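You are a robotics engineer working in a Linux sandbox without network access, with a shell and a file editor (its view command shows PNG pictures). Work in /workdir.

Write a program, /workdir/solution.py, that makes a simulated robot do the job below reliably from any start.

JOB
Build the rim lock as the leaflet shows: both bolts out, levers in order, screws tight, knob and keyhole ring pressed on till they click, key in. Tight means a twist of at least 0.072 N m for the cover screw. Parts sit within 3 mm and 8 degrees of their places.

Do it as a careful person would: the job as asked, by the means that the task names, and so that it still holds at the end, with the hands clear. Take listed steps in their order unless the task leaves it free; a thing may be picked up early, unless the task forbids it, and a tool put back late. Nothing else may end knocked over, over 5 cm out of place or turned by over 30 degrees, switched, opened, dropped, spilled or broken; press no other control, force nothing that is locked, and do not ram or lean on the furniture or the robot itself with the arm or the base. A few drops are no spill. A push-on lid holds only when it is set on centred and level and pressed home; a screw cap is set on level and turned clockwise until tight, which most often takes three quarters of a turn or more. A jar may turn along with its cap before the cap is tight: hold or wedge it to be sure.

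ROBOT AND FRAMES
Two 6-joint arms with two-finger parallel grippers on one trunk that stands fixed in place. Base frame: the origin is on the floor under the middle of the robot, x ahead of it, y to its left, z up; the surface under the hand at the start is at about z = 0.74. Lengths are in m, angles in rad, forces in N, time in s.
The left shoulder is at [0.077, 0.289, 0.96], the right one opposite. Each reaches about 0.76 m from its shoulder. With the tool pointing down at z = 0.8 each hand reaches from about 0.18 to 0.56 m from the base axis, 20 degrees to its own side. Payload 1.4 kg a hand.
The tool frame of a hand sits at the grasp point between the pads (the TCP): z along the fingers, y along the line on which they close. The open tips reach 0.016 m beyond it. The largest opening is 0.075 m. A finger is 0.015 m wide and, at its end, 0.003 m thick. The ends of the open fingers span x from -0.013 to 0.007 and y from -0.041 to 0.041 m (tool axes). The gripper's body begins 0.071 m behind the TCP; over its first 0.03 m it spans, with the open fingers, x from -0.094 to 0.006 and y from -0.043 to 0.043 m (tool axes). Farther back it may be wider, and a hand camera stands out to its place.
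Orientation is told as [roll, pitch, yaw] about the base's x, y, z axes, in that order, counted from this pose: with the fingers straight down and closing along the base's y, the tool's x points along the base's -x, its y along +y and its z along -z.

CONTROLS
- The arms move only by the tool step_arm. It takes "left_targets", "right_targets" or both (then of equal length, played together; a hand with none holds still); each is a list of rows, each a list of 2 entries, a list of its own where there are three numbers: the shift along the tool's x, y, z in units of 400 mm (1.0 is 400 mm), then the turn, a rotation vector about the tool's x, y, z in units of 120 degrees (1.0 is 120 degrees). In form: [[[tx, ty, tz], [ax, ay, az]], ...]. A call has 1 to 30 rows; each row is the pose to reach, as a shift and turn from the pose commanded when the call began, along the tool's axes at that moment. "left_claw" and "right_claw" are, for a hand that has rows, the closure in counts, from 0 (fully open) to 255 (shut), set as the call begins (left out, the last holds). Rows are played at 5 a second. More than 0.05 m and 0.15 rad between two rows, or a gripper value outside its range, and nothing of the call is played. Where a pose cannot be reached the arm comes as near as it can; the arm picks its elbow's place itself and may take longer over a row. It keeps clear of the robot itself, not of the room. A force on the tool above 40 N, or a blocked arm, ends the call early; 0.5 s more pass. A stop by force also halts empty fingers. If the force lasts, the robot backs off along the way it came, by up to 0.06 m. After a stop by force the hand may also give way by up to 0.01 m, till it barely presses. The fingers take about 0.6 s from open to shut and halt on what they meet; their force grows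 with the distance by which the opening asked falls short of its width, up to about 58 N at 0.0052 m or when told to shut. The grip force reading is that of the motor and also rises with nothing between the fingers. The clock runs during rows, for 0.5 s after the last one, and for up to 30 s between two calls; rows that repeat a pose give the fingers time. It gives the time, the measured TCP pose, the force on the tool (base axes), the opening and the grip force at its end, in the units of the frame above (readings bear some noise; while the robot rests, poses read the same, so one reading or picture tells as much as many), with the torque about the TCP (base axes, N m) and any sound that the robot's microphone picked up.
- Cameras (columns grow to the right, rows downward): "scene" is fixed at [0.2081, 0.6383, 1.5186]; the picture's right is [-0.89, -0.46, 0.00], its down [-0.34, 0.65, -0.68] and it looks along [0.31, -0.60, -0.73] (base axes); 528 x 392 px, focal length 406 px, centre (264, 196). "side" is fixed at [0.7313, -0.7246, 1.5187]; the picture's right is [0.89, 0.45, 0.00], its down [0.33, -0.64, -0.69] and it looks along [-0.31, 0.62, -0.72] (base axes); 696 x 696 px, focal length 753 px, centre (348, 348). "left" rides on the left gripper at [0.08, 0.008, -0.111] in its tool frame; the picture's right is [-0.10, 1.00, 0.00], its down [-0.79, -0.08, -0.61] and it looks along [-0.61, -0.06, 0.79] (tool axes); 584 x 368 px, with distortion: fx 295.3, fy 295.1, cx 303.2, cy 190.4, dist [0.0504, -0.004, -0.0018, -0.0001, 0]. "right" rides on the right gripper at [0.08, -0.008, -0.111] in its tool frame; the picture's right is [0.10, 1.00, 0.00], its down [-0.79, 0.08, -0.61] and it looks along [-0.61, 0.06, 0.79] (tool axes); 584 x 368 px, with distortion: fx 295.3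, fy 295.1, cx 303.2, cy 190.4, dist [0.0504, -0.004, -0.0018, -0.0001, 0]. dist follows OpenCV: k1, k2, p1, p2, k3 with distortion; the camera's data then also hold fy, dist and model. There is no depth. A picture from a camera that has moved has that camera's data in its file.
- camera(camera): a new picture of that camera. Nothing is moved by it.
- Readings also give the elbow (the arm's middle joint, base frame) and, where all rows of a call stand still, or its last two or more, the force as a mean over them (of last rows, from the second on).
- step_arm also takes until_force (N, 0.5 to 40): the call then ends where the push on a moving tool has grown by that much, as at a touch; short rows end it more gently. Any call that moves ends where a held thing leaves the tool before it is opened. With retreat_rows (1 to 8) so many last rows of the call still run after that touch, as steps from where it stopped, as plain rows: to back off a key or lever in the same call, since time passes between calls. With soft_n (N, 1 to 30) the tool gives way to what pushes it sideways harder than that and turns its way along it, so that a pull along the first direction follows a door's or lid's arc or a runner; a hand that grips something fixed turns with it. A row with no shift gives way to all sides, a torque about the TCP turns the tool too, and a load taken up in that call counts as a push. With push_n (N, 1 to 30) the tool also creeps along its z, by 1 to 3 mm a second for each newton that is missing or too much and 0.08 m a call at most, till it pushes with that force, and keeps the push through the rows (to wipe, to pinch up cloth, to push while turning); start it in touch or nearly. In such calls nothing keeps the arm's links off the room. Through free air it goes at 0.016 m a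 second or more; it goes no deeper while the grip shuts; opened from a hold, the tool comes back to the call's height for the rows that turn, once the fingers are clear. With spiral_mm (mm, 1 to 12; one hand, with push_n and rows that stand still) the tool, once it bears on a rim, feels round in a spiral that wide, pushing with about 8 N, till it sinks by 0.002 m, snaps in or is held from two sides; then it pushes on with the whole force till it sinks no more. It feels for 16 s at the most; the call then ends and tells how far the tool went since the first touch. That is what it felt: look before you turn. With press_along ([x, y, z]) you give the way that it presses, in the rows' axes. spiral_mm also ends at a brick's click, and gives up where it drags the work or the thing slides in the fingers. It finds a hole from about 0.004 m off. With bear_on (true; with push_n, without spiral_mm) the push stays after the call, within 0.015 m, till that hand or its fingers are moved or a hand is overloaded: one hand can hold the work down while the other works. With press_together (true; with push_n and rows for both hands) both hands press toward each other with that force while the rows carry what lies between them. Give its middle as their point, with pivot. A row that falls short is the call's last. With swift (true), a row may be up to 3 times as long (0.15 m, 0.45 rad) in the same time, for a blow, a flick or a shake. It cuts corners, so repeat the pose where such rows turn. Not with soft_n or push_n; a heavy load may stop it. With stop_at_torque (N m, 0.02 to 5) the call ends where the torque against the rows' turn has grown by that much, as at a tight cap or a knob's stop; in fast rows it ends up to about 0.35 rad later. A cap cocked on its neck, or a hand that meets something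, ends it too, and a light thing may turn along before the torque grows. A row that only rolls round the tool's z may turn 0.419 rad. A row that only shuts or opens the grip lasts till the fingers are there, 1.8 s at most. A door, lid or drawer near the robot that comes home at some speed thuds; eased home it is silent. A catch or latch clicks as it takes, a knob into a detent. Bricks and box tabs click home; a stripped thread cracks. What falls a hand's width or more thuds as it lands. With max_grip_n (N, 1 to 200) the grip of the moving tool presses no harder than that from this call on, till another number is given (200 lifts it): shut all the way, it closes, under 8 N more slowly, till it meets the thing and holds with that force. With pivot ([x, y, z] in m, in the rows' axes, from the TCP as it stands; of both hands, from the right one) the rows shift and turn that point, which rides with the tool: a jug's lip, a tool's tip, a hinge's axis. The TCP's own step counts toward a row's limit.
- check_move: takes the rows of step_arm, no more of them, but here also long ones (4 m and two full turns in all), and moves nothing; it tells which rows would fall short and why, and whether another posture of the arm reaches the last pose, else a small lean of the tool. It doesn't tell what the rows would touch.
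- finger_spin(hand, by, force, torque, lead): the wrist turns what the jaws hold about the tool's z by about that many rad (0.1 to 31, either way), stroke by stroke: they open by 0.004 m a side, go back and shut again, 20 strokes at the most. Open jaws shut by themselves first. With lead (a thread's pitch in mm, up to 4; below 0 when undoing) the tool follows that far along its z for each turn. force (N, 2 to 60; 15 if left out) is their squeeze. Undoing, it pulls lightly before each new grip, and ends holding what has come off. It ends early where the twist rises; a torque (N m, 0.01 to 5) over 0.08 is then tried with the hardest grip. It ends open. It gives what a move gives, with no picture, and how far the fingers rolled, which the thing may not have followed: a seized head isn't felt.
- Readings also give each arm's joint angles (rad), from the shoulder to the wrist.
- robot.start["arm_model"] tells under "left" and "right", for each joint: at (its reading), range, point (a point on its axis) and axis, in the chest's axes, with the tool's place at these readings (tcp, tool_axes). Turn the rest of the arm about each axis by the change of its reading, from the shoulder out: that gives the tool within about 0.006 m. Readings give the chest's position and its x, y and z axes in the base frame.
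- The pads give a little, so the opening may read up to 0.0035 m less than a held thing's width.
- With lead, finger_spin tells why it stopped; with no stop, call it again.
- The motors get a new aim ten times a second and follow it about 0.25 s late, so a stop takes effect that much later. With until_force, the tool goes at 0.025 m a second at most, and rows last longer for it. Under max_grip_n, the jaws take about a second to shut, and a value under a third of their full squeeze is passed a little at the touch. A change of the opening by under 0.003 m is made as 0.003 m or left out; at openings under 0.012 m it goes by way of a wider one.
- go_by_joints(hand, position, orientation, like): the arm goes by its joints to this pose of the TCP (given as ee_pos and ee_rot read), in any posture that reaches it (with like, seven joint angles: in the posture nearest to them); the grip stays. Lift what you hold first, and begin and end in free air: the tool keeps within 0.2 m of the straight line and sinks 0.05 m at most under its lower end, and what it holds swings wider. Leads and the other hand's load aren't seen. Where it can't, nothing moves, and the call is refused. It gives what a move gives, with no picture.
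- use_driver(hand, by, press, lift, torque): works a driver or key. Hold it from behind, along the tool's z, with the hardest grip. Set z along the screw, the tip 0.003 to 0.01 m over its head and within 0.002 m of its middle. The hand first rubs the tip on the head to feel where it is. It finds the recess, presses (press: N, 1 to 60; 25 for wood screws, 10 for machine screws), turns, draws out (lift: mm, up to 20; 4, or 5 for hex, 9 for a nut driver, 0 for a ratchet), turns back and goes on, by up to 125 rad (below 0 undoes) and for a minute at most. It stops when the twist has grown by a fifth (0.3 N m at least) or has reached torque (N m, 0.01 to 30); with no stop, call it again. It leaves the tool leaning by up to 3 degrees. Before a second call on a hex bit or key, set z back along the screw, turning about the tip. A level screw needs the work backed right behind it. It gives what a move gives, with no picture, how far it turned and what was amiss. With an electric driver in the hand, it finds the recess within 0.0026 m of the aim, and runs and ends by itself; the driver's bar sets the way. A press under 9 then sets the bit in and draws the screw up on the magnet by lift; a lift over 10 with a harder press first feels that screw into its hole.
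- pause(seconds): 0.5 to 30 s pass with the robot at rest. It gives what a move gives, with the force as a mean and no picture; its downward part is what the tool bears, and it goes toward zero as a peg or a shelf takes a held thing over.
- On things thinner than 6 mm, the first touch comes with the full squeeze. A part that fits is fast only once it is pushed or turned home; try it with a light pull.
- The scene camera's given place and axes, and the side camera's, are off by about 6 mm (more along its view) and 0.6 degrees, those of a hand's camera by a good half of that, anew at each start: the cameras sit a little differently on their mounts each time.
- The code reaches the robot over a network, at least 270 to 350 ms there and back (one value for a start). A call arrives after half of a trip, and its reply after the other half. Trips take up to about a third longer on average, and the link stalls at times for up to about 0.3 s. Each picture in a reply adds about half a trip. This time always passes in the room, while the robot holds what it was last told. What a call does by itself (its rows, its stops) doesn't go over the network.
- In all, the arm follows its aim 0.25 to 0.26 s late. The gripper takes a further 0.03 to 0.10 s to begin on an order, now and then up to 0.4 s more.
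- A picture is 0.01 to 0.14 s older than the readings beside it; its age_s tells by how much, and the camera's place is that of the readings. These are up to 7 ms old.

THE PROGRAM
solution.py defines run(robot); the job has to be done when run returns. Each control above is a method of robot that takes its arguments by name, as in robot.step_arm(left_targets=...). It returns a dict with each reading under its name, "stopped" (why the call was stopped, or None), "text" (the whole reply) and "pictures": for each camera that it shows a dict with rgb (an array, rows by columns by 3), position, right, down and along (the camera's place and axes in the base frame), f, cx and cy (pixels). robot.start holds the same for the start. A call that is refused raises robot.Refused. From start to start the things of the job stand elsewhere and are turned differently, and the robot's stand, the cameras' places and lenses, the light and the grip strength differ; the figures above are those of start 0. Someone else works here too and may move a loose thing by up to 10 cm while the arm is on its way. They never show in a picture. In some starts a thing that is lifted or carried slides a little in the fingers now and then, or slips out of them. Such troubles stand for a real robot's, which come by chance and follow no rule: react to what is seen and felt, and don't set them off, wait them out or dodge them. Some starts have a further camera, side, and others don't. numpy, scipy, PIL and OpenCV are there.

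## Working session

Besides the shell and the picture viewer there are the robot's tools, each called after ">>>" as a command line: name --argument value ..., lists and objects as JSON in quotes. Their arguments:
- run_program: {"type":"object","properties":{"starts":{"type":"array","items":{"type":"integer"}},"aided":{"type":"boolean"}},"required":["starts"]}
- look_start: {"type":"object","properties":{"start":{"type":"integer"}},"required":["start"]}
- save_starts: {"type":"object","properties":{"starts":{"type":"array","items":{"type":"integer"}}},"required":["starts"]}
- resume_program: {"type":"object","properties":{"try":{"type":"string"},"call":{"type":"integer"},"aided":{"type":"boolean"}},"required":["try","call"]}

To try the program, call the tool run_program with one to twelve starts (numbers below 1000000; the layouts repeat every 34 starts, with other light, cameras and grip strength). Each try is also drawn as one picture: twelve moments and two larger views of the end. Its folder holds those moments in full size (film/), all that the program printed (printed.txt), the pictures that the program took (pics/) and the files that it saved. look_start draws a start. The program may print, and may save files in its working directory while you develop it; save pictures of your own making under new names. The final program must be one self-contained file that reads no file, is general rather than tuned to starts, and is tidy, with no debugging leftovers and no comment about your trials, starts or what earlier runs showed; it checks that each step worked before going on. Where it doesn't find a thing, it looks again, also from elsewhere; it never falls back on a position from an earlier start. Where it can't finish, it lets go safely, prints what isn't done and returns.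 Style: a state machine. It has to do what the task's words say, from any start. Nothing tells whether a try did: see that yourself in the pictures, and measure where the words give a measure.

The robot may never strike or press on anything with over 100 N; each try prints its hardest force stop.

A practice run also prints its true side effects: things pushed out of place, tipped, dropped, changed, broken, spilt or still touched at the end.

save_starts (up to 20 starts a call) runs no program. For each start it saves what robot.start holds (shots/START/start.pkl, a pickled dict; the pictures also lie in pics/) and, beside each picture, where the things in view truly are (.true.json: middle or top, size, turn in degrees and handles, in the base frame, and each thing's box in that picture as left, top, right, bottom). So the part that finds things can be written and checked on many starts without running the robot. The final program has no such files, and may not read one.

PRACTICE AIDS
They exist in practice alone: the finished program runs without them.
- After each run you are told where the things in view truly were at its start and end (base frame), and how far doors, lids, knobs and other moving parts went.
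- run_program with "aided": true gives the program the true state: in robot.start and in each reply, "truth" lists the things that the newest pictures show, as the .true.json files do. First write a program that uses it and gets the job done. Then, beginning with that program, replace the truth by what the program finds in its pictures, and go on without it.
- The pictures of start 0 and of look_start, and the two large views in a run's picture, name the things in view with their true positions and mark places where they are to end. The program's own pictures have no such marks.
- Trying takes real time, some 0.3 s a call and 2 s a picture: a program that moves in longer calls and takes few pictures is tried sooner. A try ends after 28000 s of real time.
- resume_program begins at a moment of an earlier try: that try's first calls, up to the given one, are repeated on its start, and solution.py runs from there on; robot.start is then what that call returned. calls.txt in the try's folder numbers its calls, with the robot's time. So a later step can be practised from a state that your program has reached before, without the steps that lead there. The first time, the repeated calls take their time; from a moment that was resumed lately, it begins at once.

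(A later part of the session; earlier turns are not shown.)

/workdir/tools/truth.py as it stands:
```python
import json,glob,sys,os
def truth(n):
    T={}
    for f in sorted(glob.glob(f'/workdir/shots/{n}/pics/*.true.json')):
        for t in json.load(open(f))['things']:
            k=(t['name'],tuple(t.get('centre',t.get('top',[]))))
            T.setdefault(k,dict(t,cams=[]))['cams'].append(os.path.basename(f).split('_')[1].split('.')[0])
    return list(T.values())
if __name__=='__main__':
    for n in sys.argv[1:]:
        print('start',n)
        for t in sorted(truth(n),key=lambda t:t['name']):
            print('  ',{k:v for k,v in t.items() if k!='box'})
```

```bash
cd /workdir && cat src/i_bench.py; cat dev/wrap.py | head -150
```

```text
# ---------------------------------------------------------------- what is known of the bench

class Bench:
    """The things on the bench, where they are, and the pictures that tell so."""
    HEADROOM, CLOSE = 22, (200, 230, 270, 340, 420)
    SPOTS = np.array(list(itertools.product(range(170, 820, 20), range(-530, 540, 20), [TABLE])))

    def __init__(self, arms):
        self.arms = arms
        self.case, self.rack, self.stand, self.driver = fixtures()
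        self.parts = [*works(), *trim()]
        self.named = {part.name: part for part in self.parts}
        self.things = [self.case, self.rack, self.stand, self.driver, *self.parts]
        self.views, self.bench_views, self.lock_views = [], [], []
        self.rounds = 0
        self.clutter = None

    def others(self, *things):
        return [(other.shape, other.where) for other in self.things if other.where is not None and other not in things]

    def over_lock(self, point, margin):
        return all(np.abs(apply(inv(self.case.where), point)[:2]) < np.add((75, 56), margin))

    def match(self, views, part, where):
        """A match for a part near a pose, by the cue that shows its edges best there."""
        cue = "shade" if self.over_lock(apply(where, part.shape.centre), 5) else part.cue
        return Match(views, part.shape, self.others(part), cue)

    def roof(self, points):
        """The height of whatever stands on the bench beneath or beside each point."""
        heights = self.clutter.roof(points)
        for shape, where in self.others():
            corners = apply(where, np.vstack(shape.corners))
            near = ((points > corners.min(0) - 20) & (points < corners.max(0) + 20))[..., :2].all(-1)
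            heights[near] = np.maximum(heights[near], corners[:, 2].max())
        return heights

    def leaflet_gap(self, points):
        return self.clutter.leaflet_gap(points)

    def use(self, arm):
        """Gets the other arm out of the way of this one."""
        for other in self.arms:
            if other is not arm:
                other.park()
        return arm

    def look_at(self, spot, distances=CLOSE):
        """A picture of a spot from the hand that can see it from most nearly above."""
        def awkwardness(arm):
            tools, flaws = arm.vantages(spot, distances)
            return (flaws + 0.05 * arm.effort(tools)).min(initial=np.inf)
        return self.use(min(self.arms, key=awkwardness)).look_at(spot, distances)

    def look_twice(self, spot, distances=CLOSE, details=()):
        """Two pictures of a spot, and of some details round it, from well apart; none if it is out of reach."""
        pairs = []
        for arm in self.arms:
            tools, flaws = arm.vantages(spot, distances)
            if len(details) and len(tools):
                own = next(view for view in self.bench_views if view.arm is arm)
                flaws += 3 * (1 - clarity(own, tools @ arm.mount, details)).sum(1)
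            pairs.append((*arm.stereo(spot, tools, flaws), arm))
        _, tools, arm = min(pairs, key=lambda pair: pair[0])
        return [self.look_from(arm, tool) for tool in tools]

    def look_from(self, arm, tool):
        self.use(arm).open_wide()
        arm.travel(tool)
        return arm.look()

    # ---- surveying

    def look_round(self):
        """Takes pictures till every spot of the bench has been in plain sight, each time from other places."""
        rng, views, wanted = np.random.default_rng(self.rounds), [], np.ones(len(self.SPOTS), np.float32)
        self.rounds += 1
        for arm in self.arms:
            self.use(arm).open_wide()
            own = arm.sign * self.SPOTS[:, 1] > 0
            spots = rng.choice(self.SPOTS[own], 200)
            tools = np.concatenate([rng.permutation(arm.vantages(spot, [340])[0])[:12] for spot in spots])
            clarities, chosen = clarity(arm.look(), tools @ arm.mount, self.SPOTS), []
            while (gains := np.minimum(clarities, wanted) @ (own * wanted ** 2)).max() > 1.5:
                chosen.append(gains.argmax())
                wanted = np.maximum(wanted - clarities[chosen[-1]], 0)
            while chosen:
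                views.append(self.look_from(arm, tools[chosen.pop(arm.effort(tools[chosen]).argmin())]))
        return views

    def calibrate(self, sightings):
        adjust(self.arms, sightings)
        for view in self.views:
            view.arm.place(view)

    def settle_case(self, sightings):
        """Calibrates on the largest group of sightings of the case that agree."""
        poses = [sighting.view.camera @ sighting.seen for sighting in sightings]
        agree = np.array([[np.linalg.norm((a - b)[:3, 3]) < 50 and angle_between(a, b) < 15 for b in poses] for a in poses])
        best = np.argmax(agree @ [sighting.score for sighting in sightings])
        self.case.where = poses[best]
        self.calibrate(list(itertools.compress(sightings, agree[best])))

    def survey(self):
        """Finds the case, measures the arms against it, and then finds everything else."""
        self.bench_views = self.look_round()
        self.views += self.bench_views
        for arm in self.arms:
            own = [view for view in self.views if view.arm is arm]
            arm.find_eye([view.picture for view in own])
            for view in own:
                arm.place(view)
        self.views += [self.look_at(place[:3, 3], [380]) for _, place in likely_places(self.case, pose(), self.views, [], 1)]
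        sightings = list(filter(None, (first_sighting(self.case, view) for view in self.views)))
        if not sightings:
            raise Setback("the lock case was not found")
        self.settle_case(sightings)
        for arm in self.arms[::-1]:
            for tool in varied_vantages(arm, self.case.middle, 6):
                self.views.append(self.look_from(arm, tool))
                sightings += filter(None, [first_sighting(self.case, self.views[-1])])
        self.settle_case(sightings)
        plain = [part for part in self.parts if part.colour != "steel"]
        things = [self.rack, self.stand, *sorted(plain, key=lambda part: -part.shape.radius)]
        for _ in range(2):
            for thing in things:
                self.locate(thing, self.views)
            self.calibrate([sighting for view in self.views for thing in (self.case, *things)
                            if thing.where is not None and (sighting := next_sighting(thing, view, self.others(thing)))])
            self.clutter = Clutter(self.views, [(shape, where) for shape, where in self.others() if shape.radius > 50])
        self.locate(self.driver, self.views)
        self.named["spindle"].where = None if self.stand.where is None else shifted(self.stand.where, Z * 4)
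        for name in ("key", "spring", "first screw", "second screw"):
            self.identify(self.named[name], self.views)
        self.clutter = Clutter(self.views, self.others())
        for arm in self.arms:
            arm.ground = self
        seats = np.vstack([apply(self.case.where @ part.home, part.shape.some(8)) for part in self.parts])
        self.lock_views = [self.register(view) for view in self.look_twice(self.case.middle, (230, 260, 290), seats)]
        for view in self.bench_views + self.lock_views:
            view.keep(self.things)
        self.views = []

    def off_leaflet(self, points):
        return self.clutter is None or self.leaflet_gap(points * (1, 1, 0) + TABLE * Z) > 6

    def on_rack(self, points):
        return self.rack.where is not None and gaps(points, [(RACK, self.rack.where)]) < Shape.REACH

    def sightings(self, thing, views):
        """The places at which some pictures may show a thing, as (likelihood, pose), the likeliest first."""
        for rest in thing.rests:
            if apply(rest, np.vstack(thing.shape.corners))[:, 2].min() < 10:
                found = search(thing, rest, views, self.others(thing), self.off_leaflet)
            else:
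                found = search(thing, rest, views, self.others(thing, self.rack), self.on_rack)
            if found and found[0][0] > 0.4 * thing.least_score:
                return found
        return []

    def locate(self, thing, views):
        """Looks for a thing in some pictures, and tells how likely it is to lie where it was found."""
        likelihood, thing.where = (self.sightings(thing, views) or [(0, None)])[0]
        thing.tumbled = likelihood > 0 and thing.cue == "tint" and sunk_share(thing.shape, thing.where, self.others(thing)) > 0.02
        return likelihood

    def identify(self, part, views):
        """Locates a part with close looks at its likeliest places, since from afar a stain or a glint may pass for it."""
        part.where = None
        for _, where in self.sightings(part, views)[:4]:
            views += self.look_twice(apply(where, part.shape.centre))
            if self.locate(part, views) > 0.5 * part.least_score + 0.12:
                break

    def sight_lock(self, view, *in_front):
        """The case's pose as a close picture has it."""
        cover = self.named["cover"]
        anchor, place = (cover, cover.home) if cover.fitted else (self.case, pose())
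        match = Match([view], anchor.shape, [*self.others(anchor), *in_front])
        _, found = track(match, anchor.where, pose(anchor.middle), sigmas((1.5, 1.5, 0.6), (0.3, 0.3, 0.7)),
                         (steps(6, 1), steps(6, 1), [0], [0], [0], steps(2, 1)))
        return found @ inv(place)

    def register(self, view):
        """Corrects a picture's camera so that it shows the case where that is known to be."""
        view.camera = self.case.where @ inv(self.sight_lock(view)) @ view.camera
        return view


class Clutter:
    """Where the table bears something that is none of the known things."""
    HEIGHT, LAYER = 28, 12

    def __init__(self, views, known):
        chart = Chart(views, TABLE + 3, known, "table")
        x, y = np.moveaxis(chart.cells[..., :2], -1, 0)
        taken = ndimage.binary_opening(chart.looks[0] < -0.5, np.ones((4, 4)))
        leaflet = ndimage.binary_opening(taken & (x > LEAFLET_FOOT) & (np.abs(y) < 500), np.ones((12, 50)))
        foot = ndimage.minimum_filter1d(np.where(leaflet, x, np.inf).min(0), 25)
        heights = np.where(leaflet, np.minimum((x - foot) / LEAFLET_SLOPE, LEAFLET_TOP), -1)
        heights[-1] = LEAFLET_TOP
        for shape, where in known:
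            if shape is COVER:    # what it lies on stays behind
                taken |= (np.abs(apply(inv(where), chart.cells)[..., :2]) < shape.high[:2]).all(-1)
        self.low = chart.low
        self.distances = np.array([ndimage.distance_transform_edt(~solid).astype(np.float16) * Chart.CELL for solid in (
            taken, *[heights >= level for level in range(0, LEAFLET_TOP + 1, self.LAYER)])])

    def _at(self, layers, points):
        cells = np.clip(np.rint((points[..., :2] - self.low) / Chart.CELL), 0, np.array(self.distances.shape[1:]) - 1)
        return self.distances[(layers, *np.moveaxis(cells.astype(int), -1, 0))]

    def gap(self, points):
        return np.maximum(self._at(0, points), points[..., 2] - TABLE - self.HEIGHT)

    def roof(self, points):
        tall = np.where(points[..., 0] > LEAFLET_FOOT + 80, 100, self.HEIGHT + 10)
        return TABLE + np.where(self._at(0, points) < 20, tall, 10)

    def leaflet_gap(self, points):
        """How far points stay from the leaflet that leans at the back of the bench."""
        up = points[..., 2] - TABLE
        return np.maximum(self._at(1 + up.clip(0, LEAFLET_TOP).astype(int) // self.LAYER, points), up - LEAFLET_TOP)


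# ================================================================ development wrapper
import zlib, pickle, time, io, os, traceback
VERBOSE = False; _T0 = time.time()
_TRIM = __import__('ctypes').CDLL('libc.so.6').malloc_trim
class Tap:
    def __init__(s, robot, calls=0): s.r, s.start, s.calls, s.t, s.last = robot, robot.start, calls, 0.0, None
    def __getattr__(s, name):
        def call(**kw):
            _TRIM(0); out = getattr(s.r, name)(**kw); s.calls += 1; s.t = out.get('time', s.t); s.last = out
            odd = [l for l in out.get('text', '').split('\n') if l and not l.startswith(('left_', 'right_', 'chest', 'time', 'stops so far', 'left joints allow', 'right joints allow'))]
            if odd and name != 'camera': say('   <%s %s> %s' % (name, {k: v for k, v in kw.items() if 'targets' not in k and k != 'press_along'}, ' | '.join(odd)[:500]), {k: out[k] for k in out if 'sound' in k})
            return out
        return call
_LOG = open('log.txt', 'w'); _EV = open('events.pkl', 'wb'); _TAP = [None]; _JOB = [None]; _N = [0]
def say(*a):
    t = _TAP[0]; print('%4d %6.1f' % (t.calls, t.t), *a, file=_LOG, flush=True)
def f1(v): return '[' + ' '.join('%.1f' % x for x in v) + ']'
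def tw(t): return f1(t[:3]) + f1(np.degrees(t[3:]))
def _name(shape): return next((k for k, v in globals().items() if v is shape), None)
def _rec(v): return dict(vid=v.vid, origin=getattr(v, 'origin', None), picture=dict(v.picture, rgb=None), camera=v.camera, side=v.arm.side, opening=v.opening, mount=v.arm.mount, reading=v.reading)
def _vid(v):
    pickle.dump(('view', _rec(v)), _EV); return v.vid
_look = Arm.look
def look(self):
    v = _look(self); v.vid, v.opening = _TAP[0].calls, self.opening; return v
Arm.look = look
_scene = lambda d: {t.name: w for t, w in d.items()}
_add, _examine, _convincing, _suspects = Hunt.add, Hunt.examine, Hunt.convincing, Hunt.suspects
def add(self, view, before=None):
    pickle.dump(('add', self.part.name, _vid(view), before and _vid(before), before and _scene(before.scene), {t.name: t.where for t in self.bench.things}, _TAP[0].calls), _EV); _EV.flush()
    self.views = getattr(self, 'views', []) + [view.vid]
    return _add(self, view, before)
def examine(self, spot):
    say('   EXAMINE', f1(spot)); self.fits = []; n = len(self.finds); r = _examine(self, spot)
    pickle.dump(('examine', self.part.name, list(getattr(self, 'views', [])), spot, self.part.where, self.fits, _TAP[0].calls), _EV); _EV.flush()
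    say('   fits', ' '.join('%.2f' % s for s, _ in self.fits), 'views', getattr(self, 'views', [])[-8:], '->', r, [('%.2f' % w, f1(apply(p, self.part.shape.centre)), np.round(p[2, :3], 2).tolist()) for w, p in self.finds[n:]]); return r
_hfit = Hunt.fit
def hfit(self, views, guess):
    r = _hfit(self, views, guess); self.fits.append(r); return r
def convincing(self, score, agreement):
    say('   CONVINCING', self.part.name, 'score %.2f agreement %.2f' % (score, agreement)); return _convincing(self, score, agreement)
def suspects(self):
    r = _suspects(self); say('   suspects', *[f1(s[:2]) for s in r[:6]], 'last', f1(self.last)); return r
Hunt.add, Hunt.examine, Hunt.convincing, Hunt.suspects, Hunt.fit = add, examine, convincing, suspects, hfit
_step = Job.step
def step(self, state):
    def traced():
        try: return state()
        except Exception as e:
            say('SETBACK', state.__name__, self.part and self.part.name, repr(e) if isinstance(e, Setback) else traceback.format_exc()); raise
    traced.__name__ = state.__name__
    return _step(self, traced)
Job.step = step
_press = Arm.press
def press(self):
    t = self.tool; _press(self); say('    pressed', self.clicked, tw(twist_between(t, self.tool, 10 * Z)))
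Arm.press = press
_tp = Arm.try_play
def try_play(self, aims, **k):
    r = _tp(self, aims, **k); F = np.array(self.reply[self.side + '_wrist_force'])
    if np.linalg.norm(F) > 12: say('      force', f1(F))
    return r
Arm.try_play = try_play
def _fit(kind, views, shape, others, guess, found, score):
    ids = [_vid(v) for v in views]
    pickle.dump(('fit', kind, ids, _name(shape), [(_name(s), w) for s, w in others], guess, found, score, _TAP[0].calls), _EV); _EV.flush()
    say('   %s v%s %s score %.2f moved %s' % (kind, ids, _name(shape), score, tw(twist_between(guess, found, shape.centre))))
_track = track
def track(match, guess, *a, **k):
    s, f = _track(match, guess, *a, **k); _fit('track', match.views, match.shape, match.others, guess, f, s); return s, f
_ease = Arm.ease
def ease(self, target, *onward, **k):
    _ease(self, target, *onward, **k); say('      ease', 'onward' * bool(onward), tw(twist_between((target, *onward)[-1], self.tool, TIPS)))
Arm.ease = ease
_land = Arm.land
def land(self, target, *a):
    c = _TAP[0].calls; _land(self, target, *a); say('    landed in', _TAP[0].calls - c, tw(twist_between(target, self.tool, 16 * Z)), a[2:] and a[2])
Arm.land = land
_tap, _push, _feel, _line = Hold.tap, Hold.push, Hold.feel_in, Hold.line_up
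def tap(self, home, spot, rim, swing):
    r = _tap(self, home, spot, rim, swing); say('     tap', f1(spot), 'rim %.1f swing %.1f' % (rim, swing), '->', f1(r)); return r
def push(self, home, start):
    r = _push(self, home, start); say('     push ->', f1(r)); return r
def feel_in(self, home):
    c = _TAP[0].calls; r = _feel(self, home); say('    FEEL', self.part.name, r, 'calls', _TAP[0].calls - c, tw(twist_between(home, self.where, self.part.tip))); return r
def line_up(self, home):
    c = _TAP[0].calls; _line(self, home); say('    lined up in', _TAP[0].calls - c, f1(self.offset(home) @ home[:3, :3]))
Hold.tap, Hold.push, Hold.feel_in, Hold.line_up = tap, push, feel_in, line_up
_travel = Arm.travel
def travel(self, target):
    t = _TAP[0].t; _travel(self, target); say('    travel %s %.1f s' % (self.side, _TAP[0].t - t), tw(twist_between(target, self.tool, (0, 0, 0))))
Arm.travel = travel
_so = Arm.set_opening
def set_opening(self, width, *a):
    t = self.tool; _so(self, width, *a); say('    opening %s %.1f -> %.1f' % (self.side, width, self.opening), 'tool went', f1((self.tool - t)[:3, 3]))
Arm.set_opening = set_opening
_cb = colour_balance
def colour_balance(rgb): return np.ones(3, np.float32) if rgb is None else _cb(rgb)
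KEEP = ('where', 'tumbled', 'fitted', 'failed_grips', 'fast', 'last_seen', 'found_at')
def snapshot(job, state):
    b = job.bench; things = b.things
    d = dict(start=dict(_TAP[0].start), state=state.__name__, part=job.part and job.part.name, calls=_TAP[0].calls,
             arms=[{k: v for k, v in vars(a).items() if k not in ('robot', 'linkage', 'reply', 'ground')} for a in b.arms],
             things={t.name: {k: getattr(t, k) for k in KEEP if hasattr(t, k)} for t in things},
             bench={k: v for k, v in vars(b).items() if k in ('rounds',)}, clutter=b.clutter and vars(b.clutter))
    if d['clutter'] and not os.path.exists('clutter.pkl'): pickle.dump({k: v if k == 'low' else np.clip(v, 0, 40).astype(np.int8) for k, v in d['clutter'].items()}, open('clutter.pkl', 'wb'))
    d['clutter'] = bool(d['clutter']); d['job'] = dict(uncovered=job.uncovered, setbacks=job.setbacks)
    d['refs'] = {k: [dict(_rec(v), scene=_scene(v.scene)) for v in getattr(b, k)] for k in ('bench_views', 'lock_views')}
    d['start']['pictures'] = {k: dict(p, rgb=None) for k, p in d['start']['pictures'].items()}
    grip = lambda g: g and vars(g); side = lambda a: a and b.arms.index(a)
    if job.plan: p = job.plan; d['plan'] = (p.cost, side(p.arm), grip(p.grip), p.stop, side(p.taker), grip(p.taker_grip), p.drag)
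    if job.hold: h = job.hold; d['hold'] = (side(h.arm), grip(h.grip), {k: v for k, v in vars(h).items() if k not in ('bench', 'arm', 'part', 'grip')})
    os.makedirs('snap', exist_ok=True); pickle.dump(d, open('snap/%d.pkl' % d['calls'], 'wb'))
    if d['state'] == 'fasten': pickle.dump(d, open('snap/%d.fasten' % d['calls'], 'wb'))
def restore(d, tap):
    tap.start, tap.calls = d['start'], d['calls']; job = Job(tap); b = job.bench
    for a, v in zip(b.arms, d['arms']): vars(a).update(v)
    for t in b.things: vars(t).update({k: v for k, v in d["things"].get(t.name, {}).items() if k != 'last_seen' or np.shape(v) == (4, 4)})
    vars(b).update(d['bench'])
    if d['clutter']: b.clutter = Clutter.__new__(Clutter); vars(b.clutter).update(d['clutter'])
    for a in b.arms:
        if b.clutter: a.ground = b
    vars(job).update(d.get('job', {}))
    for k, recs in d.get('refs', {}).items():
        for r in recs:
            v = View(dict(r['picture'], rgb=cv2.imdecode(r['jpg'], 1)), r['camera']); v.arm = next(a for a in b.arms if a.side == r['side'])
            v.balance = v.arm.balance; v.vid, v.origin, v.opening, v.reading, v.shapes = r['vid'], r['origin'], r['opening'], r['reading'], hand_shapes(r['opening'])
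            v.hand = [(s, inv(v.arm.mount) @ w) for s, w in v.shapes]; v.scene = {t: r["scene"].get(t.name) for t in b.things}; getattr(b, k).append(v)
    b.views = list(b.bench_views)
    job.part = d['part'] and b.named[d['part']]
    grip = lambda g: g and Grip(**{'slack': 8.0, **g}); arm = lambda k: None if k is None else b.arms[k]
    if 'plan' in d: p = d['plan']; job.plan = Plan(p[0], arm(p[1]), grip(p[2]), p[3], arm(p[4]), grip(p[5]), *p[6:])
    if 'hold' in d:
        h = job.hold = Hold.__new__(Hold); h.bench, h.arm, h.part, h.grip = b, arm(d['hold'][0]), job.part, grip(d['hold'][1]); vars(h).update(d['hold'][2])
    return job, getattr(job, d['state'])
def run(robot):
    tap = _TAP[0] = Tap(robot); Tap.Refused = robot.Refused; t0 = time.time()
    if RESUME: job, state = restore(pickle.loads(zlib.decompress(__import__('base64').b85decode(RESUME))), tap)
    else: job = Job(tap); state = job.survey
    _JOB[0] = job
    if START_STATE: state = getattr(job, START_STATE)
    while state:
        snapshot(job, state); name = state.__name__
        if STOP(job, name): break
        say('==', name, job.part and job.part.name, '(real %.0f s, cpu %.0f s, %d MB)' % (time.time() - t0, time.process_time(), __import__('resource').getrusage(0).ru_maxrss // 1024))
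        try:
            state = job.step(state) if hasattr(job, 'step') else state()
        except Exception as e:
```

```bash
cd /workdir && export OMP_NUM_THREADS=1 && grep -n "" runs/051_start1048/log.txt | sed -n '1,400p' | grep -v "travel" | awk -F: '{ $1=""; print }' | awk '$1>=215 && $1<=330' | cut -c1-200 | head -150
```

```text
  215  637.3    track v[215] DEADBOLT score 0.60 moved [-0.0 0.2 0.0][-0.3 0.7 -0.2]
  215  637.3    track v[215] CASE score 0.49 moved [0.5 1.3 0.4][-0.0 0.1 0.0]
  216  640.8       ease  [-2.5 -1.3 -1.3][-0.4 0.3 -0.2]
  218  642.2    track v[218] DEADBOLT score 0.59 moved [-0.0 0.2 0.0][-0.3 0.6 -0.1]
  218  642.2    track v[218] CASE score 0.48 moved [0.3 1.1 0.7][-0.0 0.2 0.1]
  219  649.5      tap [0.0 0.0] rim 19.0 swing 2.0 -> [-0.7 -1.8 13.9]
  220  652.4      push -> [-0.8 -2.3 4.7]
  221  655.2      push -> [-1.1 -2.1 -0.4]
  221  655.2     FEEL deadbolt True calls 3 [-1.1 -2.1 -0.4][-0.0 -0.1 0.2]
  222  658.5       ease onward [0.3 0.2 1.0][-0.1 -0.4 0.0]
  222  658.5     lined up in 1 [0.6 0.7 -0.2]
  224  661.5     opening right 27.5 -> 27.2 tool went [-0.1 -0.0 0.0]
  225  663.6 == fasten deadbolt (real 1341 s, cpu 199 s, 316 MB)
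  225  663.6 == check deadbolt (real 1341 s, cpu 199 s, 316 MB)
  226  665.6     opening right 75.0 -> 74.8 tool went [1.2 0.0 1.4]
  229  670.5    track v[229] CASE score 0.47 moved [-0.0 0.2 0.4][0.1 -0.1 0.2]
  232  677.0    track v[232] CASE score 0.54 moved [0.4 0.1 0.3][0.1 -0.1 -0.0]
  232  677.0    track v[229, 232] DEADBOLT score 0.70 moved [-0.7 0.1 0.4][-0.6 0.2 0.2]
  232  677.0    CONVINCING deadbolt score 0.70 agreement 0.93
  232  677.0 == next_part deadbolt (real 1351 s, cpu 199 s, 316 MB)
  232  677.0 == choose red lever (real 1351 s, cpu 199 s, 316 MB)
  232  677.0    plan left cost 9.4 width 43.8 at [607.1 80.1 755.5] tilt 38° relay to [284.9 -52.3 740.0]
  232  677.0 == pick red lever (real 1351 s, cpu 200 s, 316 MB)
  235  691.1     opening left 57.8 -> 58.1 tool went [0.7 0.5 1.6]
  238  698.5    track v[238] LEVER score 0.58 moved [-0.4 1.5 -0.5][0.0 0.2 0.1]
  239  700.9     opening left 48.3 -> 47.9 tool went [-0.2 -0.2 -1.3]
  240  703.8       ease  [-0.2 0.1 -0.0][-0.1 0.3 0.0]
  242  705.1    track v[242] LEVER score 0.53 moved [-1.1 -0.6 0.3][0.1 0.3 -0.1]
  243  709.0       ease onward [2.1 -0.8 3.5][-0.2 -0.3 0.1]
  244  712.2       ease onward [2.4 -0.5 2.0][-0.2 -0.3 0.0]
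  245  715.5       ease onward [2.4 -0.3 3.1][-0.2 -0.5 0.0]
  246  718.7       ease onward [3.6 -1.3 5.1][-0.2 -0.6 -0.1]
  247  721.9       ease onward [3.7 -0.4 4.9][-0.1 -0.7 -0.2]
  248  725.2       ease onward [3.0 -1.4 4.5][-0.1 -0.8 -0.1]
  248  725.2     landed in 6 [1.5 -0.8 3.0][-0.1 -0.8 -0.1] ()
  249  727.0     opening left 0.0 -> 0.0 tool went [1.8 -0.0 0.5]
  249  727.0 SETBACK pick red lever Setback('the fingers missed the red lever')
  249  727.0 == recover red lever (real 1384 s, cpu 201 s, 316 MB)
  251  729.9     opening left 4.0 -> 4.1 tool went [0.1 0.1 0.0]
  252  731.6 == find red lever (real 1387 s, cpu 201 s, 316 MB)
  253  733.7     opening left 75.0 -> 74.8 tool went [-0.8 0.7 1.0]
  260  748.3    suspects [606.0 64.3] last [605.6 81.1 755.8]
  260  748.3    EXAMINE [606.0 64.3 752.0]
  267  765.2    CONVINCING red lever score 0.66 agreement 1.00
  267  765.2    fits 0.66 0.66 0.66 0.29 0.66 0.66 0.63 0.20 0.21 0.66 0.10 0.10 0.21 0.66 views [257, 260, 263, 267] -> True [('0.91', '[603.6 77.9 755.7]', [-0.01, 0.03, 1.0])]
  267  765.2 == choose red lever (real 1416 s, cpu 207 s, 329 MB)
  267  765.2    plan left cost 10.2 width 19.2 at [603.6 77.9 755.5] tilt 19° relay to [333.7 -117.7 744.5]
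  267  765.2 == pick red lever (real 1417 s, cpu 208 s, 329 MB)
  268  773.9     opening left 33.2 -> 33.0 tool went [0.3 0.1 2.2]
  272  786.5    track v[272] LEVER score 0.66 moved [0.3 0.9 -0.3][0.1 -0.0 0.2]
  273  789.0     opening left 27.2 -> 26.9 tool went [0.3 0.1 0.0]
  274  791.9       ease  [0.1 0.9 0.5][0.1 -0.3 0.1]
  276  793.2    track v[276] LEVER score 0.62 moved [-0.1 -0.3 -0.3][0.2 -0.1 -0.1]
  277  797.0       ease onward [3.9 -0.8 5.5][0.0 -0.7 -0.1]
  278  800.2       ease onward [5.5 -1.6 8.7][-0.3 -1.3 -0.2]
  279  803.5       ease onward [3.8 -0.1 5.0][-0.1 -0.5 -0.0]
  280  806.7       ease onward [5.0 -0.4 8.3][-0.2 -0.8 -0.1]
  281  810.0       ease onward [3.4 -0.9 4.6][-0.0 -0.5 -0.2]
  282  813.2       ease onward [3.5 -0.5 4.3][-0.2 -0.7 0.1]
  282  813.2     landed in 6 [2.0 0.1 2.8][-0.2 -0.7 0.1] ()
  283  815.0     opening left 0.0 -> 0.0 tool went [0.4 -1.8 1.3]
  283  815.0 SETBACK pick red lever Setback('the fingers missed the red lever')
  283  815.0 == recover red lever (real 1451 s, cpu 209 s, 329 MB)
  285  817.9     opening left 4.0 -> 4.1 tool went [0.5 0.3 0.3]
  286  819.5 == find red lever (real 1456 s, cpu 209 s, 329 MB)
  287  821.6     opening left 75.0 -> 75.1 tool went [0.4 0.5 4.6]
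  293  830.7    suspects [618.0 53.7] last [603.8 78.6 755.2]
  293  830.7    EXAMINE [618.0 53.7 752.0]
  300  847.7    CONVINCING red lever score 0.70 agreement 0.95
  300  847.7    fits 0.70 0.66 0.66 0.70 0.66 0.37 0.66 0.26 0.22 0.70 0.17 0.13 0.21 0.14 views [290, 293, 296, 300] -> True [('0.76', '[614.9 67.0 755.7]', [0.0, 0.03, 1.0])]
  300  847.7 == choose red lever (real 1480 s, cpu 215 s, 330 MB)
  300  847.7    plan left cost 11.6 width 19.2 at [614.9 67.0 755.5] tilt 46° relay to [309.5 -80.6 744.6]
  300  847.7 == pick red lever (real 1481 s, cpu 216 s, 330 MB)
  301  856.3     opening left 33.2 -> 33.7 tool went [-0.5 -0.2 -2.9]
  304  863.0    track v[304] LEVER score 0.56 moved [-0.4 0.1 -0.3][-0.0 -0.0 -0.2]
  305  865.4     opening left 27.2 -> 27.5 tool went [-1.0 0.3 -2.1]
  306  868.2       ease  [1.1 1.2 -1.2][0.1 0.3 0.0]
  308  869.6    track v[308] LEVER score 0.47 moved [0.2 -0.9 -0.4][-0.1 -0.1 -0.1]
  309  873.4       ease onward [4.1 -0.7 5.7][-0.4 -0.6 -0.0]
  310  876.7       ease onward [3.5 0.7 4.3][-0.3 -0.4 -0.1]
  311  879.9       ease onward [3.8 0.4 4.1][-0.2 -0.7 0.3]
  312  883.2       ease onward [3.5 0.6 1.8][0.0 -0.4 0.1]
  312  883.2     landed in 4 [2.0 0.4 0.3][0.0 -0.4 0.1] ()
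  313  885.0     opening left 0.0 -> 18.4 tool went [1.6 -0.2 0.4]
  315  886.4    track v[315] LEVER score 0.43 moved [-2.7 -2.2 -0.2][-10.5 -3.4 2.7]
  318  890.6    track v[318] LEVER score 0.59 moved [0.0 4.1 -0.2][-2.4 4.8 -0.6]
  318  890.6 == set_down red lever (real 1519 s, cpu 217 s, 330 MB)
  321  897.1    track v[321] LEVER score 0.59 moved [0.1 0.4 0.1][0.2 -0.2 0.0]
  322  902.0       ease onward [10.0 -7.4 9.9][-2.0 -2.0 0.1]
  324  905.1     opening left 34.7 -> 34.3 tool went [2.9 -1.9 2.0]
  327  908.3    track v[327] LEVER score 0.15 moved [0.7 -1.2 -0.1][0.0 0.0 2.4]
  327  908.3 == find red lever (real 1538 s, cpu 217 s, 330 MB)
```

```bash
cd /workdir && cat tools/multi.py; cat tools/snap.py; cat tools/plans.py; cat src/c_shapes.py
```

```text
import sys; sys.path.insert(0,'/workdir/tools'); sys.path.insert(0,'/workdir')
import ev, cv2, numpy as np, os
ims=[]
for a in sys.argv[2:]:
    run,p=a.split('/',1); ev.show(run,[p],size=int(sys.argv[1]),cols=1); im=cv2.imread('/tmp/a.png'); S=int(sys.argv[1]); c=np.zeros((S,S,3),np.uint8); h,w=min(S,im.shape[0]),min(S,im.shape[1]); c[:h,:w]=im[:h,:w]; cv2.putText(c,run[-7:],(2,S-6),0,.5,(0,255,255)); ims.append(c)
n=1600//S
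while len(ims)%n and len(ims)>n: ims.append(np.zeros_like(ims[0]))
cv2.imwrite('/tmp/a.png',np.vstack([np.hstack(ims[i:i+n]) for i in range(0,len(ims),n)]))
from layouts import *
def load_snap(run,call):
    d=pickle.load(open(f'/workdir/runs/{run}/snap/{call}.pkl','rb')); r=R(); r.start=d['start']; job=Job(r); b=job.bench
    for a,v in zip(b.arms,d['arms']): vars(a).update(v)
    for t in b.things: vars(t).update(d["things"].get(t.name,{}))
    if d['clutter'] is True: d['clutter']=__import__('oldclutter').upgrade(pickle.load(open(f'/workdir/runs/{run}/clutter.pkl','rb')))
    if d['clutter']: b.clutter=Clutter.__new__(Clutter); vars(b.clutter).update(d['clutter'])
    for a in b.arms:
        if b.clutter: a.ground=b
    job.d=d; return job
def why(B,p):
    P=Planner(B,p)
    for arm in B.arms:
        T=p.where@P.tools; rise=30*way_in(T); ok=np.isfinite(P.own); n0=ok.sum(); l0=arm.leeway(T); l1=arm.leeway(moved(T,rise))
        ok0=ok&(l0>2); ok&=np.isfinite(P.reach_costs(arm,T,rise)); pts=hand_at(T,P.widths+P.slacks)
        ok2=ok&((pts[...,2]-MARGIN).min(1)>TABLE-.5); ok3=ok2&(B.clutter.leaflet_gap(pts)>MARGIN).all(1)&(platform_gap(pts)>25).all(1); c=P.pick_costs(arm,p.where)
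        print(' ',p.name,p.middle.round(),arm.side,'own',n0,'reach',ok0.sum(),ok.sum(),'table',ok2.sum(),'leaflet',ok3.sum(),'free',np.isfinite(c).sum(),'home',np.isfinite(P.home[arm]).sum(),'best leeway %.1f'%np.where(np.isfinite(P.own),l0,-9).max())
import sys; sys.path.insert(0,'/workdir/tools')
from snap import *
for n in map(int,sys.argv[1:]):
    B=layout(n); out=[]; t0=time.time()
    for p in B.parts:
        if p.where is not None:
            try:
                pl=Planner(B,p).best()
                if not np.isfinite(pl.cost): raise Setback()
                kind='D%s'%pl.drag[:2].round() if pl.drag is not None else 'H' if pl.taker else 'R' if pl.stop is not None else ''
                out.append('%s:%s%s%.0f'%(p.name[:3],pl.arm.side[0],kind,pl.cost))
            except Setback as e: out.append(p.name[:3]+':XXX'); why(B,p)
        p.where=B.case.where@p.home
    print(n,' '.join(out),'%.0fs'%(time.time()-t0),flush=True)

# ---------------------------------------------------------------- the things on the bench
# The case's frame has its origin on the table, x toward the bolts and y toward the keyhole.

PIVOT, HUB, KEYHOLE, RING_SEAT = (-18, 12), (-44, -18), (8, 33), (8, 37)
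SCREW_HOLES, DOWELS = ((-60, 30), (58, 43)), ((-26, 46), (-66, -46))
LATCH_LINE, FLOOR, RIM, LID = -38, 12, 31, 34
WIDEST = 75.0
PLATFORM_FRONT, PLATFORM_LEVELS = 170, (770, 858)    # the slab that the arms stand on overhangs the table
LEAFLET_FOOT, LEAFLET_SLOPE, LEAFLET_TOP = 560, 0.55, 270    # it leans back, and stands no nearer than that
# Sections through a finger, in the tool's frame: z, x from, x to, y from, y to.
FINGER = np.array([(16, -5.2, 5.7, 0, 2.7), (-11.4, -29.6, 6.1, 0, 7.3), (-50, -63.5, 6.8, 3, 22.8),
                   (-65, -63.5, 8, 3, 24)])


def case_shape():
    wall = (arc(73, 54, 2, 0, 90) + arc(-73, 54, 2, 90, 180) + arc(-73, -54, 2, 180, 270) + arc(73, -54, 2, 270, 360)
            + [(75, -48.9), (71, -48.9), (71, -52), (-71, -52), (-71, 52), (71, 52), (71, 24.9), (75, 24.9)])
    solids = [Prism(rect(-100, 100, -75, 75, 5), 0, 8), box(-89, -77, -20, 20, 8, 16),
              Prism(rect(-75, 75, -56, 56, 2), 8, FLOOR), Prism(wall, FLOOR, RIM), box(71, 75, -27.1, -0.9, FLOOR, RIM),
              post(*PIVOT, 2.7, FLOOR, 30.5, chamfer=0.6), post(-35.6, -48, 2, FLOOR, 26),
              post(*KEYHOLE, 6, FLOOR, 17, bore=3.9), post(*HUB, 12, FLOOR, 16, bore=10)]
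    solids += [post(*xy, 5.9, FLOOR, RIM, bore=2.7) for xy in SCREW_HOLES]
    solids += [post(*xy, 2.4, FLOOR, 35.2, chamfer=0.6) for xy in DOWELS]
    for s in (1, -1):
        solids += [box(x, x + 24, *sorted((s * 57.4, s * 70.2)), 8, 16) for x in (-64, 40)]
        solids += [box(26, 50, *sorted((LATCH_LINE + s * 6.8, LATCH_LINE + s * 10)), FLOOR, 19.5),
                   box(20, 26, *sorted((LATCH_LINE + s * 5.4, LATCH_LINE + s * 10)), FLOOR, 27)]
    return Shape(*solids)


def cover_shape():
    keyhole = arc(*KEYHOLE, 3.95, 127, 413) + [(10.4, 45.6), (5.6, 45.6)]
    holes = [arc(*xy, 3.1) for xy in SCREW_HOLES + DOWELS] + [keyhole, arc(*HUB, 6.25)]
    return Shape(Prism(rect(-75, 75, -56, 56, 2), 0, 3, holes), post(*HUB, 11.9, 3, 14.5, bore=6.25),
                 Prism(arc(*RING_SEAT, 11.9), 3, 7.2, [keyhole]))


def lever_shape():
    outline = (arc(0, 0, 9.5, 98, 262) + [(32.5, -14)] + arc(61, -11, 3, 270, 360) + arc(61, 11, 3, 0, 90)
               + [(33.5, 14), (30, 10.2), (26.5, 9.2), (23, 10.2), (20.3, 12.3)])
    return Shape(Prism(outline, 0, 3, [arc(0, 0, 3.35), rect(34.3, 41.8, -5.6, 5.6), rect(48.3, 56, -5.6, 5.6)]))


def key_shape():
    a = np.linspace(0, 2 * np.pi, 76)
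    return Shape(post(0, 0, 2.8, 0, 62.5), box(-1.5, 1.5, 0, 11, 5.7, 17.7),
                 Wire(np.c_[12.35 * np.sin(a), 0 * a, 73.5 - 10.2 * np.cos(a)], 1.95))


def knob_shape():
    a = np.radians(np.linspace(-90, 90, 25))
    return Shape(post(0, 0, 11.2, 0, 30), Lathe(np.c_[24.6 * np.cos(a), 32.2 + 16.3 * np.sin(a)]))


def finger_shape(side):
    """One finger with its pad at y = 0."""
    corners = [[(x, side * y, z) for x in (x0, x1) for y in (y0, y1)] for z, x0, x1, y0, y1 in FINGER]
    return Shape(*[Hull(a + b) for a, b in zip(corners, corners[1:])])


def open_jaws(sign):
    """The outline of the open fingers and of the rails behind them, as the hand's own camera sees it."""
    finger = np.array([(-52.82, 39.7, -38), (-17.71, 37.5, 2.04), (-5.02, 37.5, 16.05), (5.71, 37.5, 16.05),
                       (5.71, 40.17, 16.05), (6.08, 44.77, -11.34), (6.56, 55.82, -39)])
    return Sketch(finger, finger * (1, -1, 1), [(8.21, sign * y, -64.24) for y in (4, 28)],
                  [(0.86, sign * y, -70.49) for y in (-6, -20)])


CASE, COVER, LEVER, KEY, KNOB = case_shape(), cover_shape(), lever_shape(), key_shape(), knob_shape()
RACK = Shape(box(-18, 72, -145, 145, 0, 6), box(14.8, 19.2, -140, 140, 6, 14), box(55, 59.5, -140, 140, 6, 14))
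STAND = Shape(box(-60, 20, -22, 22, 0, 18), box(20, 100.5, -22, 22, 0, 11))
DEADBOLT = Shape(Prism(rect(-9.5, 70.5, -10, 10), 0, 3, [arc(0, 0, 3.6, 90, 270) + arc(13.5, 0, 3.6, -90, 90)]),
                 box(70.5, 106.6, -12, 12, 0, 16), box(49.8, 53.8, -2, 2, 3, 19))
LATCH = Shape(box(0, 5.2, -5, 5, 0, 15.5), box(5.2, 110.5, -5, 5, 0, 3.5),
              Prism([(110.5, -10), (132.4, -10), (144.5, 6), (144.5, 10), (110.5, 10)], 0, 16))
FOLLOWER = Shape(post(0, 0, 8.9, 0, 18, bore=7), Prism(arc(0, 0, 8), 0, 18, [rect(-4.5, 4.5, -4.5, 4.5)]),
                 box(8, 31, -3.5, 3.5, 7, 12))
SPRING = Shape(post(0, 0, 5.6, -13.5, 13.5, bore=3.9))
SCREW = Shape(post(0, 0, 2.45, 0, 14), post(0, 0, 4.4, 14, 17.8, chamfer=0.6))
SPINDLE = Shape(box(-4, 4, -4, 4, 0, 34), post(0, 0, 3.85, 34, 54, chamfer=1))
ROSE = Shape(Lathe([(12.45, 0), (23, 0), (23, 2.2), (20.9, 4.9), (17, 7.2), (12.45, 7.6)]))
RING = Shape(post(0, 0, 16, 0, 9, bore=12.7))
RING.creases[:, 6:] = np.tile(np.sign(RING.creases[:, 2:3] - 4.5) * Z, 2)    # its walls mirror the dark cover
DRIVER = Shape(Lathe([(0, 3), (9, 4), (14.5, 8), (16.5, 16), (16.3, 50), (13, 78), (12.7, 86), (13.5, 100), (11, 106),
                      (2.5, 107), (2.5, 203), (0, 207)]))
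FINGERS = {side: finger_shape(side) for side in (1, -1)}
PALM = Shape(box(-94, 9, -46, 46, -100, -50))
```

```bash
cd /workdir && export OMP_NUM_THREADS=1 && rm -f /tmp/a.png; timeout 200 python3 tools/multi.py 520 051_start1048/238:all 051_start1048/242:all 051_start1048/272:all 051_start1048/276:all 051_start1048/304:all 051_start1048/308:all; ls runs/051_start1048/ runs/051_start1048/film | head -40; python3 tools/truth.py 28
```

```text
runs/051_start1048/:
calls.txt
clutter.pkl
events.pkl
film
film.png
log.txt
pics
printed.txt
snap
solution.py

runs/051_start1048/film:
00_0s.png
01_48s.png
02_104s.png
03_182s.png
04_328s.png
05_519s.png
06_722s.png
07_950s.png
08_1171s.png
09_1447s.png
10_1782s.png
11_2100s.png
start 28
   {'name': 'bevelled brass bolt', 'centre': [0.445, -0.233, 0.748], 'size': [0.145, 0.02, 0.016], 'yaw': 3.0, 'tilt': 0, 'foot_top_z': [0.74, 0.756], 'cams': ['left', 'right', 'scene', 'side']}
   {'name': 'black lock cover', 'centre': [0.626, -0.314, 0.761], 'size': [0.15, 0.112, 0.014], 'yaw': -161.0, 'tilt': 8, 'foot_top_z': [0.744, 0.777], 'cams': ['left', 'right', 'scene', 'side']}
   {'name': 'blue lock lever', 'centre': [0.545, 0.09, 0.755], 'size': [0.073, 0.028, 0.003], 'yaw': -90.0, 'tilt': 0, 'foot_top_z': [0.754, 0.757], 'cams': ['left', 'right', 'scene', 'side']}
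   {'name': 'brass deadbolt', 'centre': [0.35, 0.202, 0.749], 'size': [0.116, 0.024, 0.019], 'yaw': -83.0, 'tilt': 0, 'foot_top_z': [0.74, 0.759], 'cams': ['left', 'right', 'scene', 'side']}
   {'name': 'brass follower', 'centre': [0.418, -0.319, 0.749], 'size': [0.018, 0.04, 0.018], 'yaw': 123.0, 'tilt': 0, 'foot_top_z': [0.74, 0.758], 'cams': ['left', 'right', 'scene', 'side']}
   {'name': 'brass knob rose', 'centre': [0.786, 0.159, 0.744], 'size': [0.046, 0.046, 0.008], 'yaw': -14.0, 'tilt': 0, 'foot_top_z': [0.74, 0.748], 'cams': ['left', 'right', 'scene', 'side']}
   {'name': 'cover screw', 'centre': [0.644, -0.032, 0.744], 'size': [0.009, 0.009, 0.018], 'yaw': 97.0, 'tilt': 79, 'foot_top_z': [0.737, 0.75], 'cams': ['left', 'right', 'scene', 'side']}
   {'name': 'cover screw', 'centre': [0.486, 0.343, 0.744], 'size': [0.009, 0.009, 0.018], 'yaw': 111.0, 'tilt': 79, 'foot_top_z': [0.737, 0.75], 'cams': ['left', 'right', 'scene', 'side']}
   {'name': 'green lock lever', 'centre': [0.661, 0.09, 0.755], 'size': [0.073, 0.028, 0.003], 'yaw': -90.0, 'tilt': 0, 'foot_top_z': [0.754, 0.757], 'cams': ['left', 'right', 'scene', 'side']}
   {'name': 'latch spring', 'centre': [0.521, -0.428, 0.746], 'size': [0.027, 0.012, 0.012], 'yaw': 18.0, 'tilt': 0, 'foot_top_z': [0.74, 0.752], 'cams': ['left', 'right', 'scene', 'side']}
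   {'name': 'long bit key', 'centre': [0.445, 0.171, 0.743], 'size': [0.032, 0.014, 0.085], 'yaw': -91.0, 'tilt': 97, 'foot_top_z': [0.731, 0.755], 'cams': ['left', 'right', 'scene', 'side']}
   {'name': 'red lock lever', 'centre': [0.603, 0.09, 0.755], 'size': [0.073, 0.028, 0.003], 'yaw': -90.0, 'tilt': 0, 'foot_top_z': [0.754, 0.757], 'cams': ['left', 'right', 'scene', 'side']}
   {'name': 'square spindle', 'centre': [0.548, 0.215, 0.771], 'size': [0.008, 0.008, 0.054], 'yaw': -88.0, 'tilt': 0, 'foot_top_z': [0.744, 0.798], 'cams': ['left', 'right', 'scene', 'side']}
   {'name': 'white china knob', 'centre': [0.439, 0.265, 0.764], 'size': [0.049, 0.049, 0.048], 'yaw': 141.0, 'tilt': 0, 'foot_top_z': [0.74, 0.788], 'cams': ['left', 'right', 'scene', 'side']}
   {'name': 'white lock lever', 'centre': [0.487, 0.09, 0.755], 'size': [0.073, 0.028, 0.003], 'yaw': -90.0, 'tilt': 0, 'foot_top_z': [0.754, 0.757], 'cams': ['left', 'right', 'scene', 'side']}
   {'name': 'yellow lock lever', 'centre': [0.429, 0.09, 0.755], 'size': [0.073, 0.028, 0.003], 'yaw': -90.0, 'tilt': 0, 'foot_top_z': [0.754, 0.757], 'cams': ['left', 'right', 'scene', 'side']}
```

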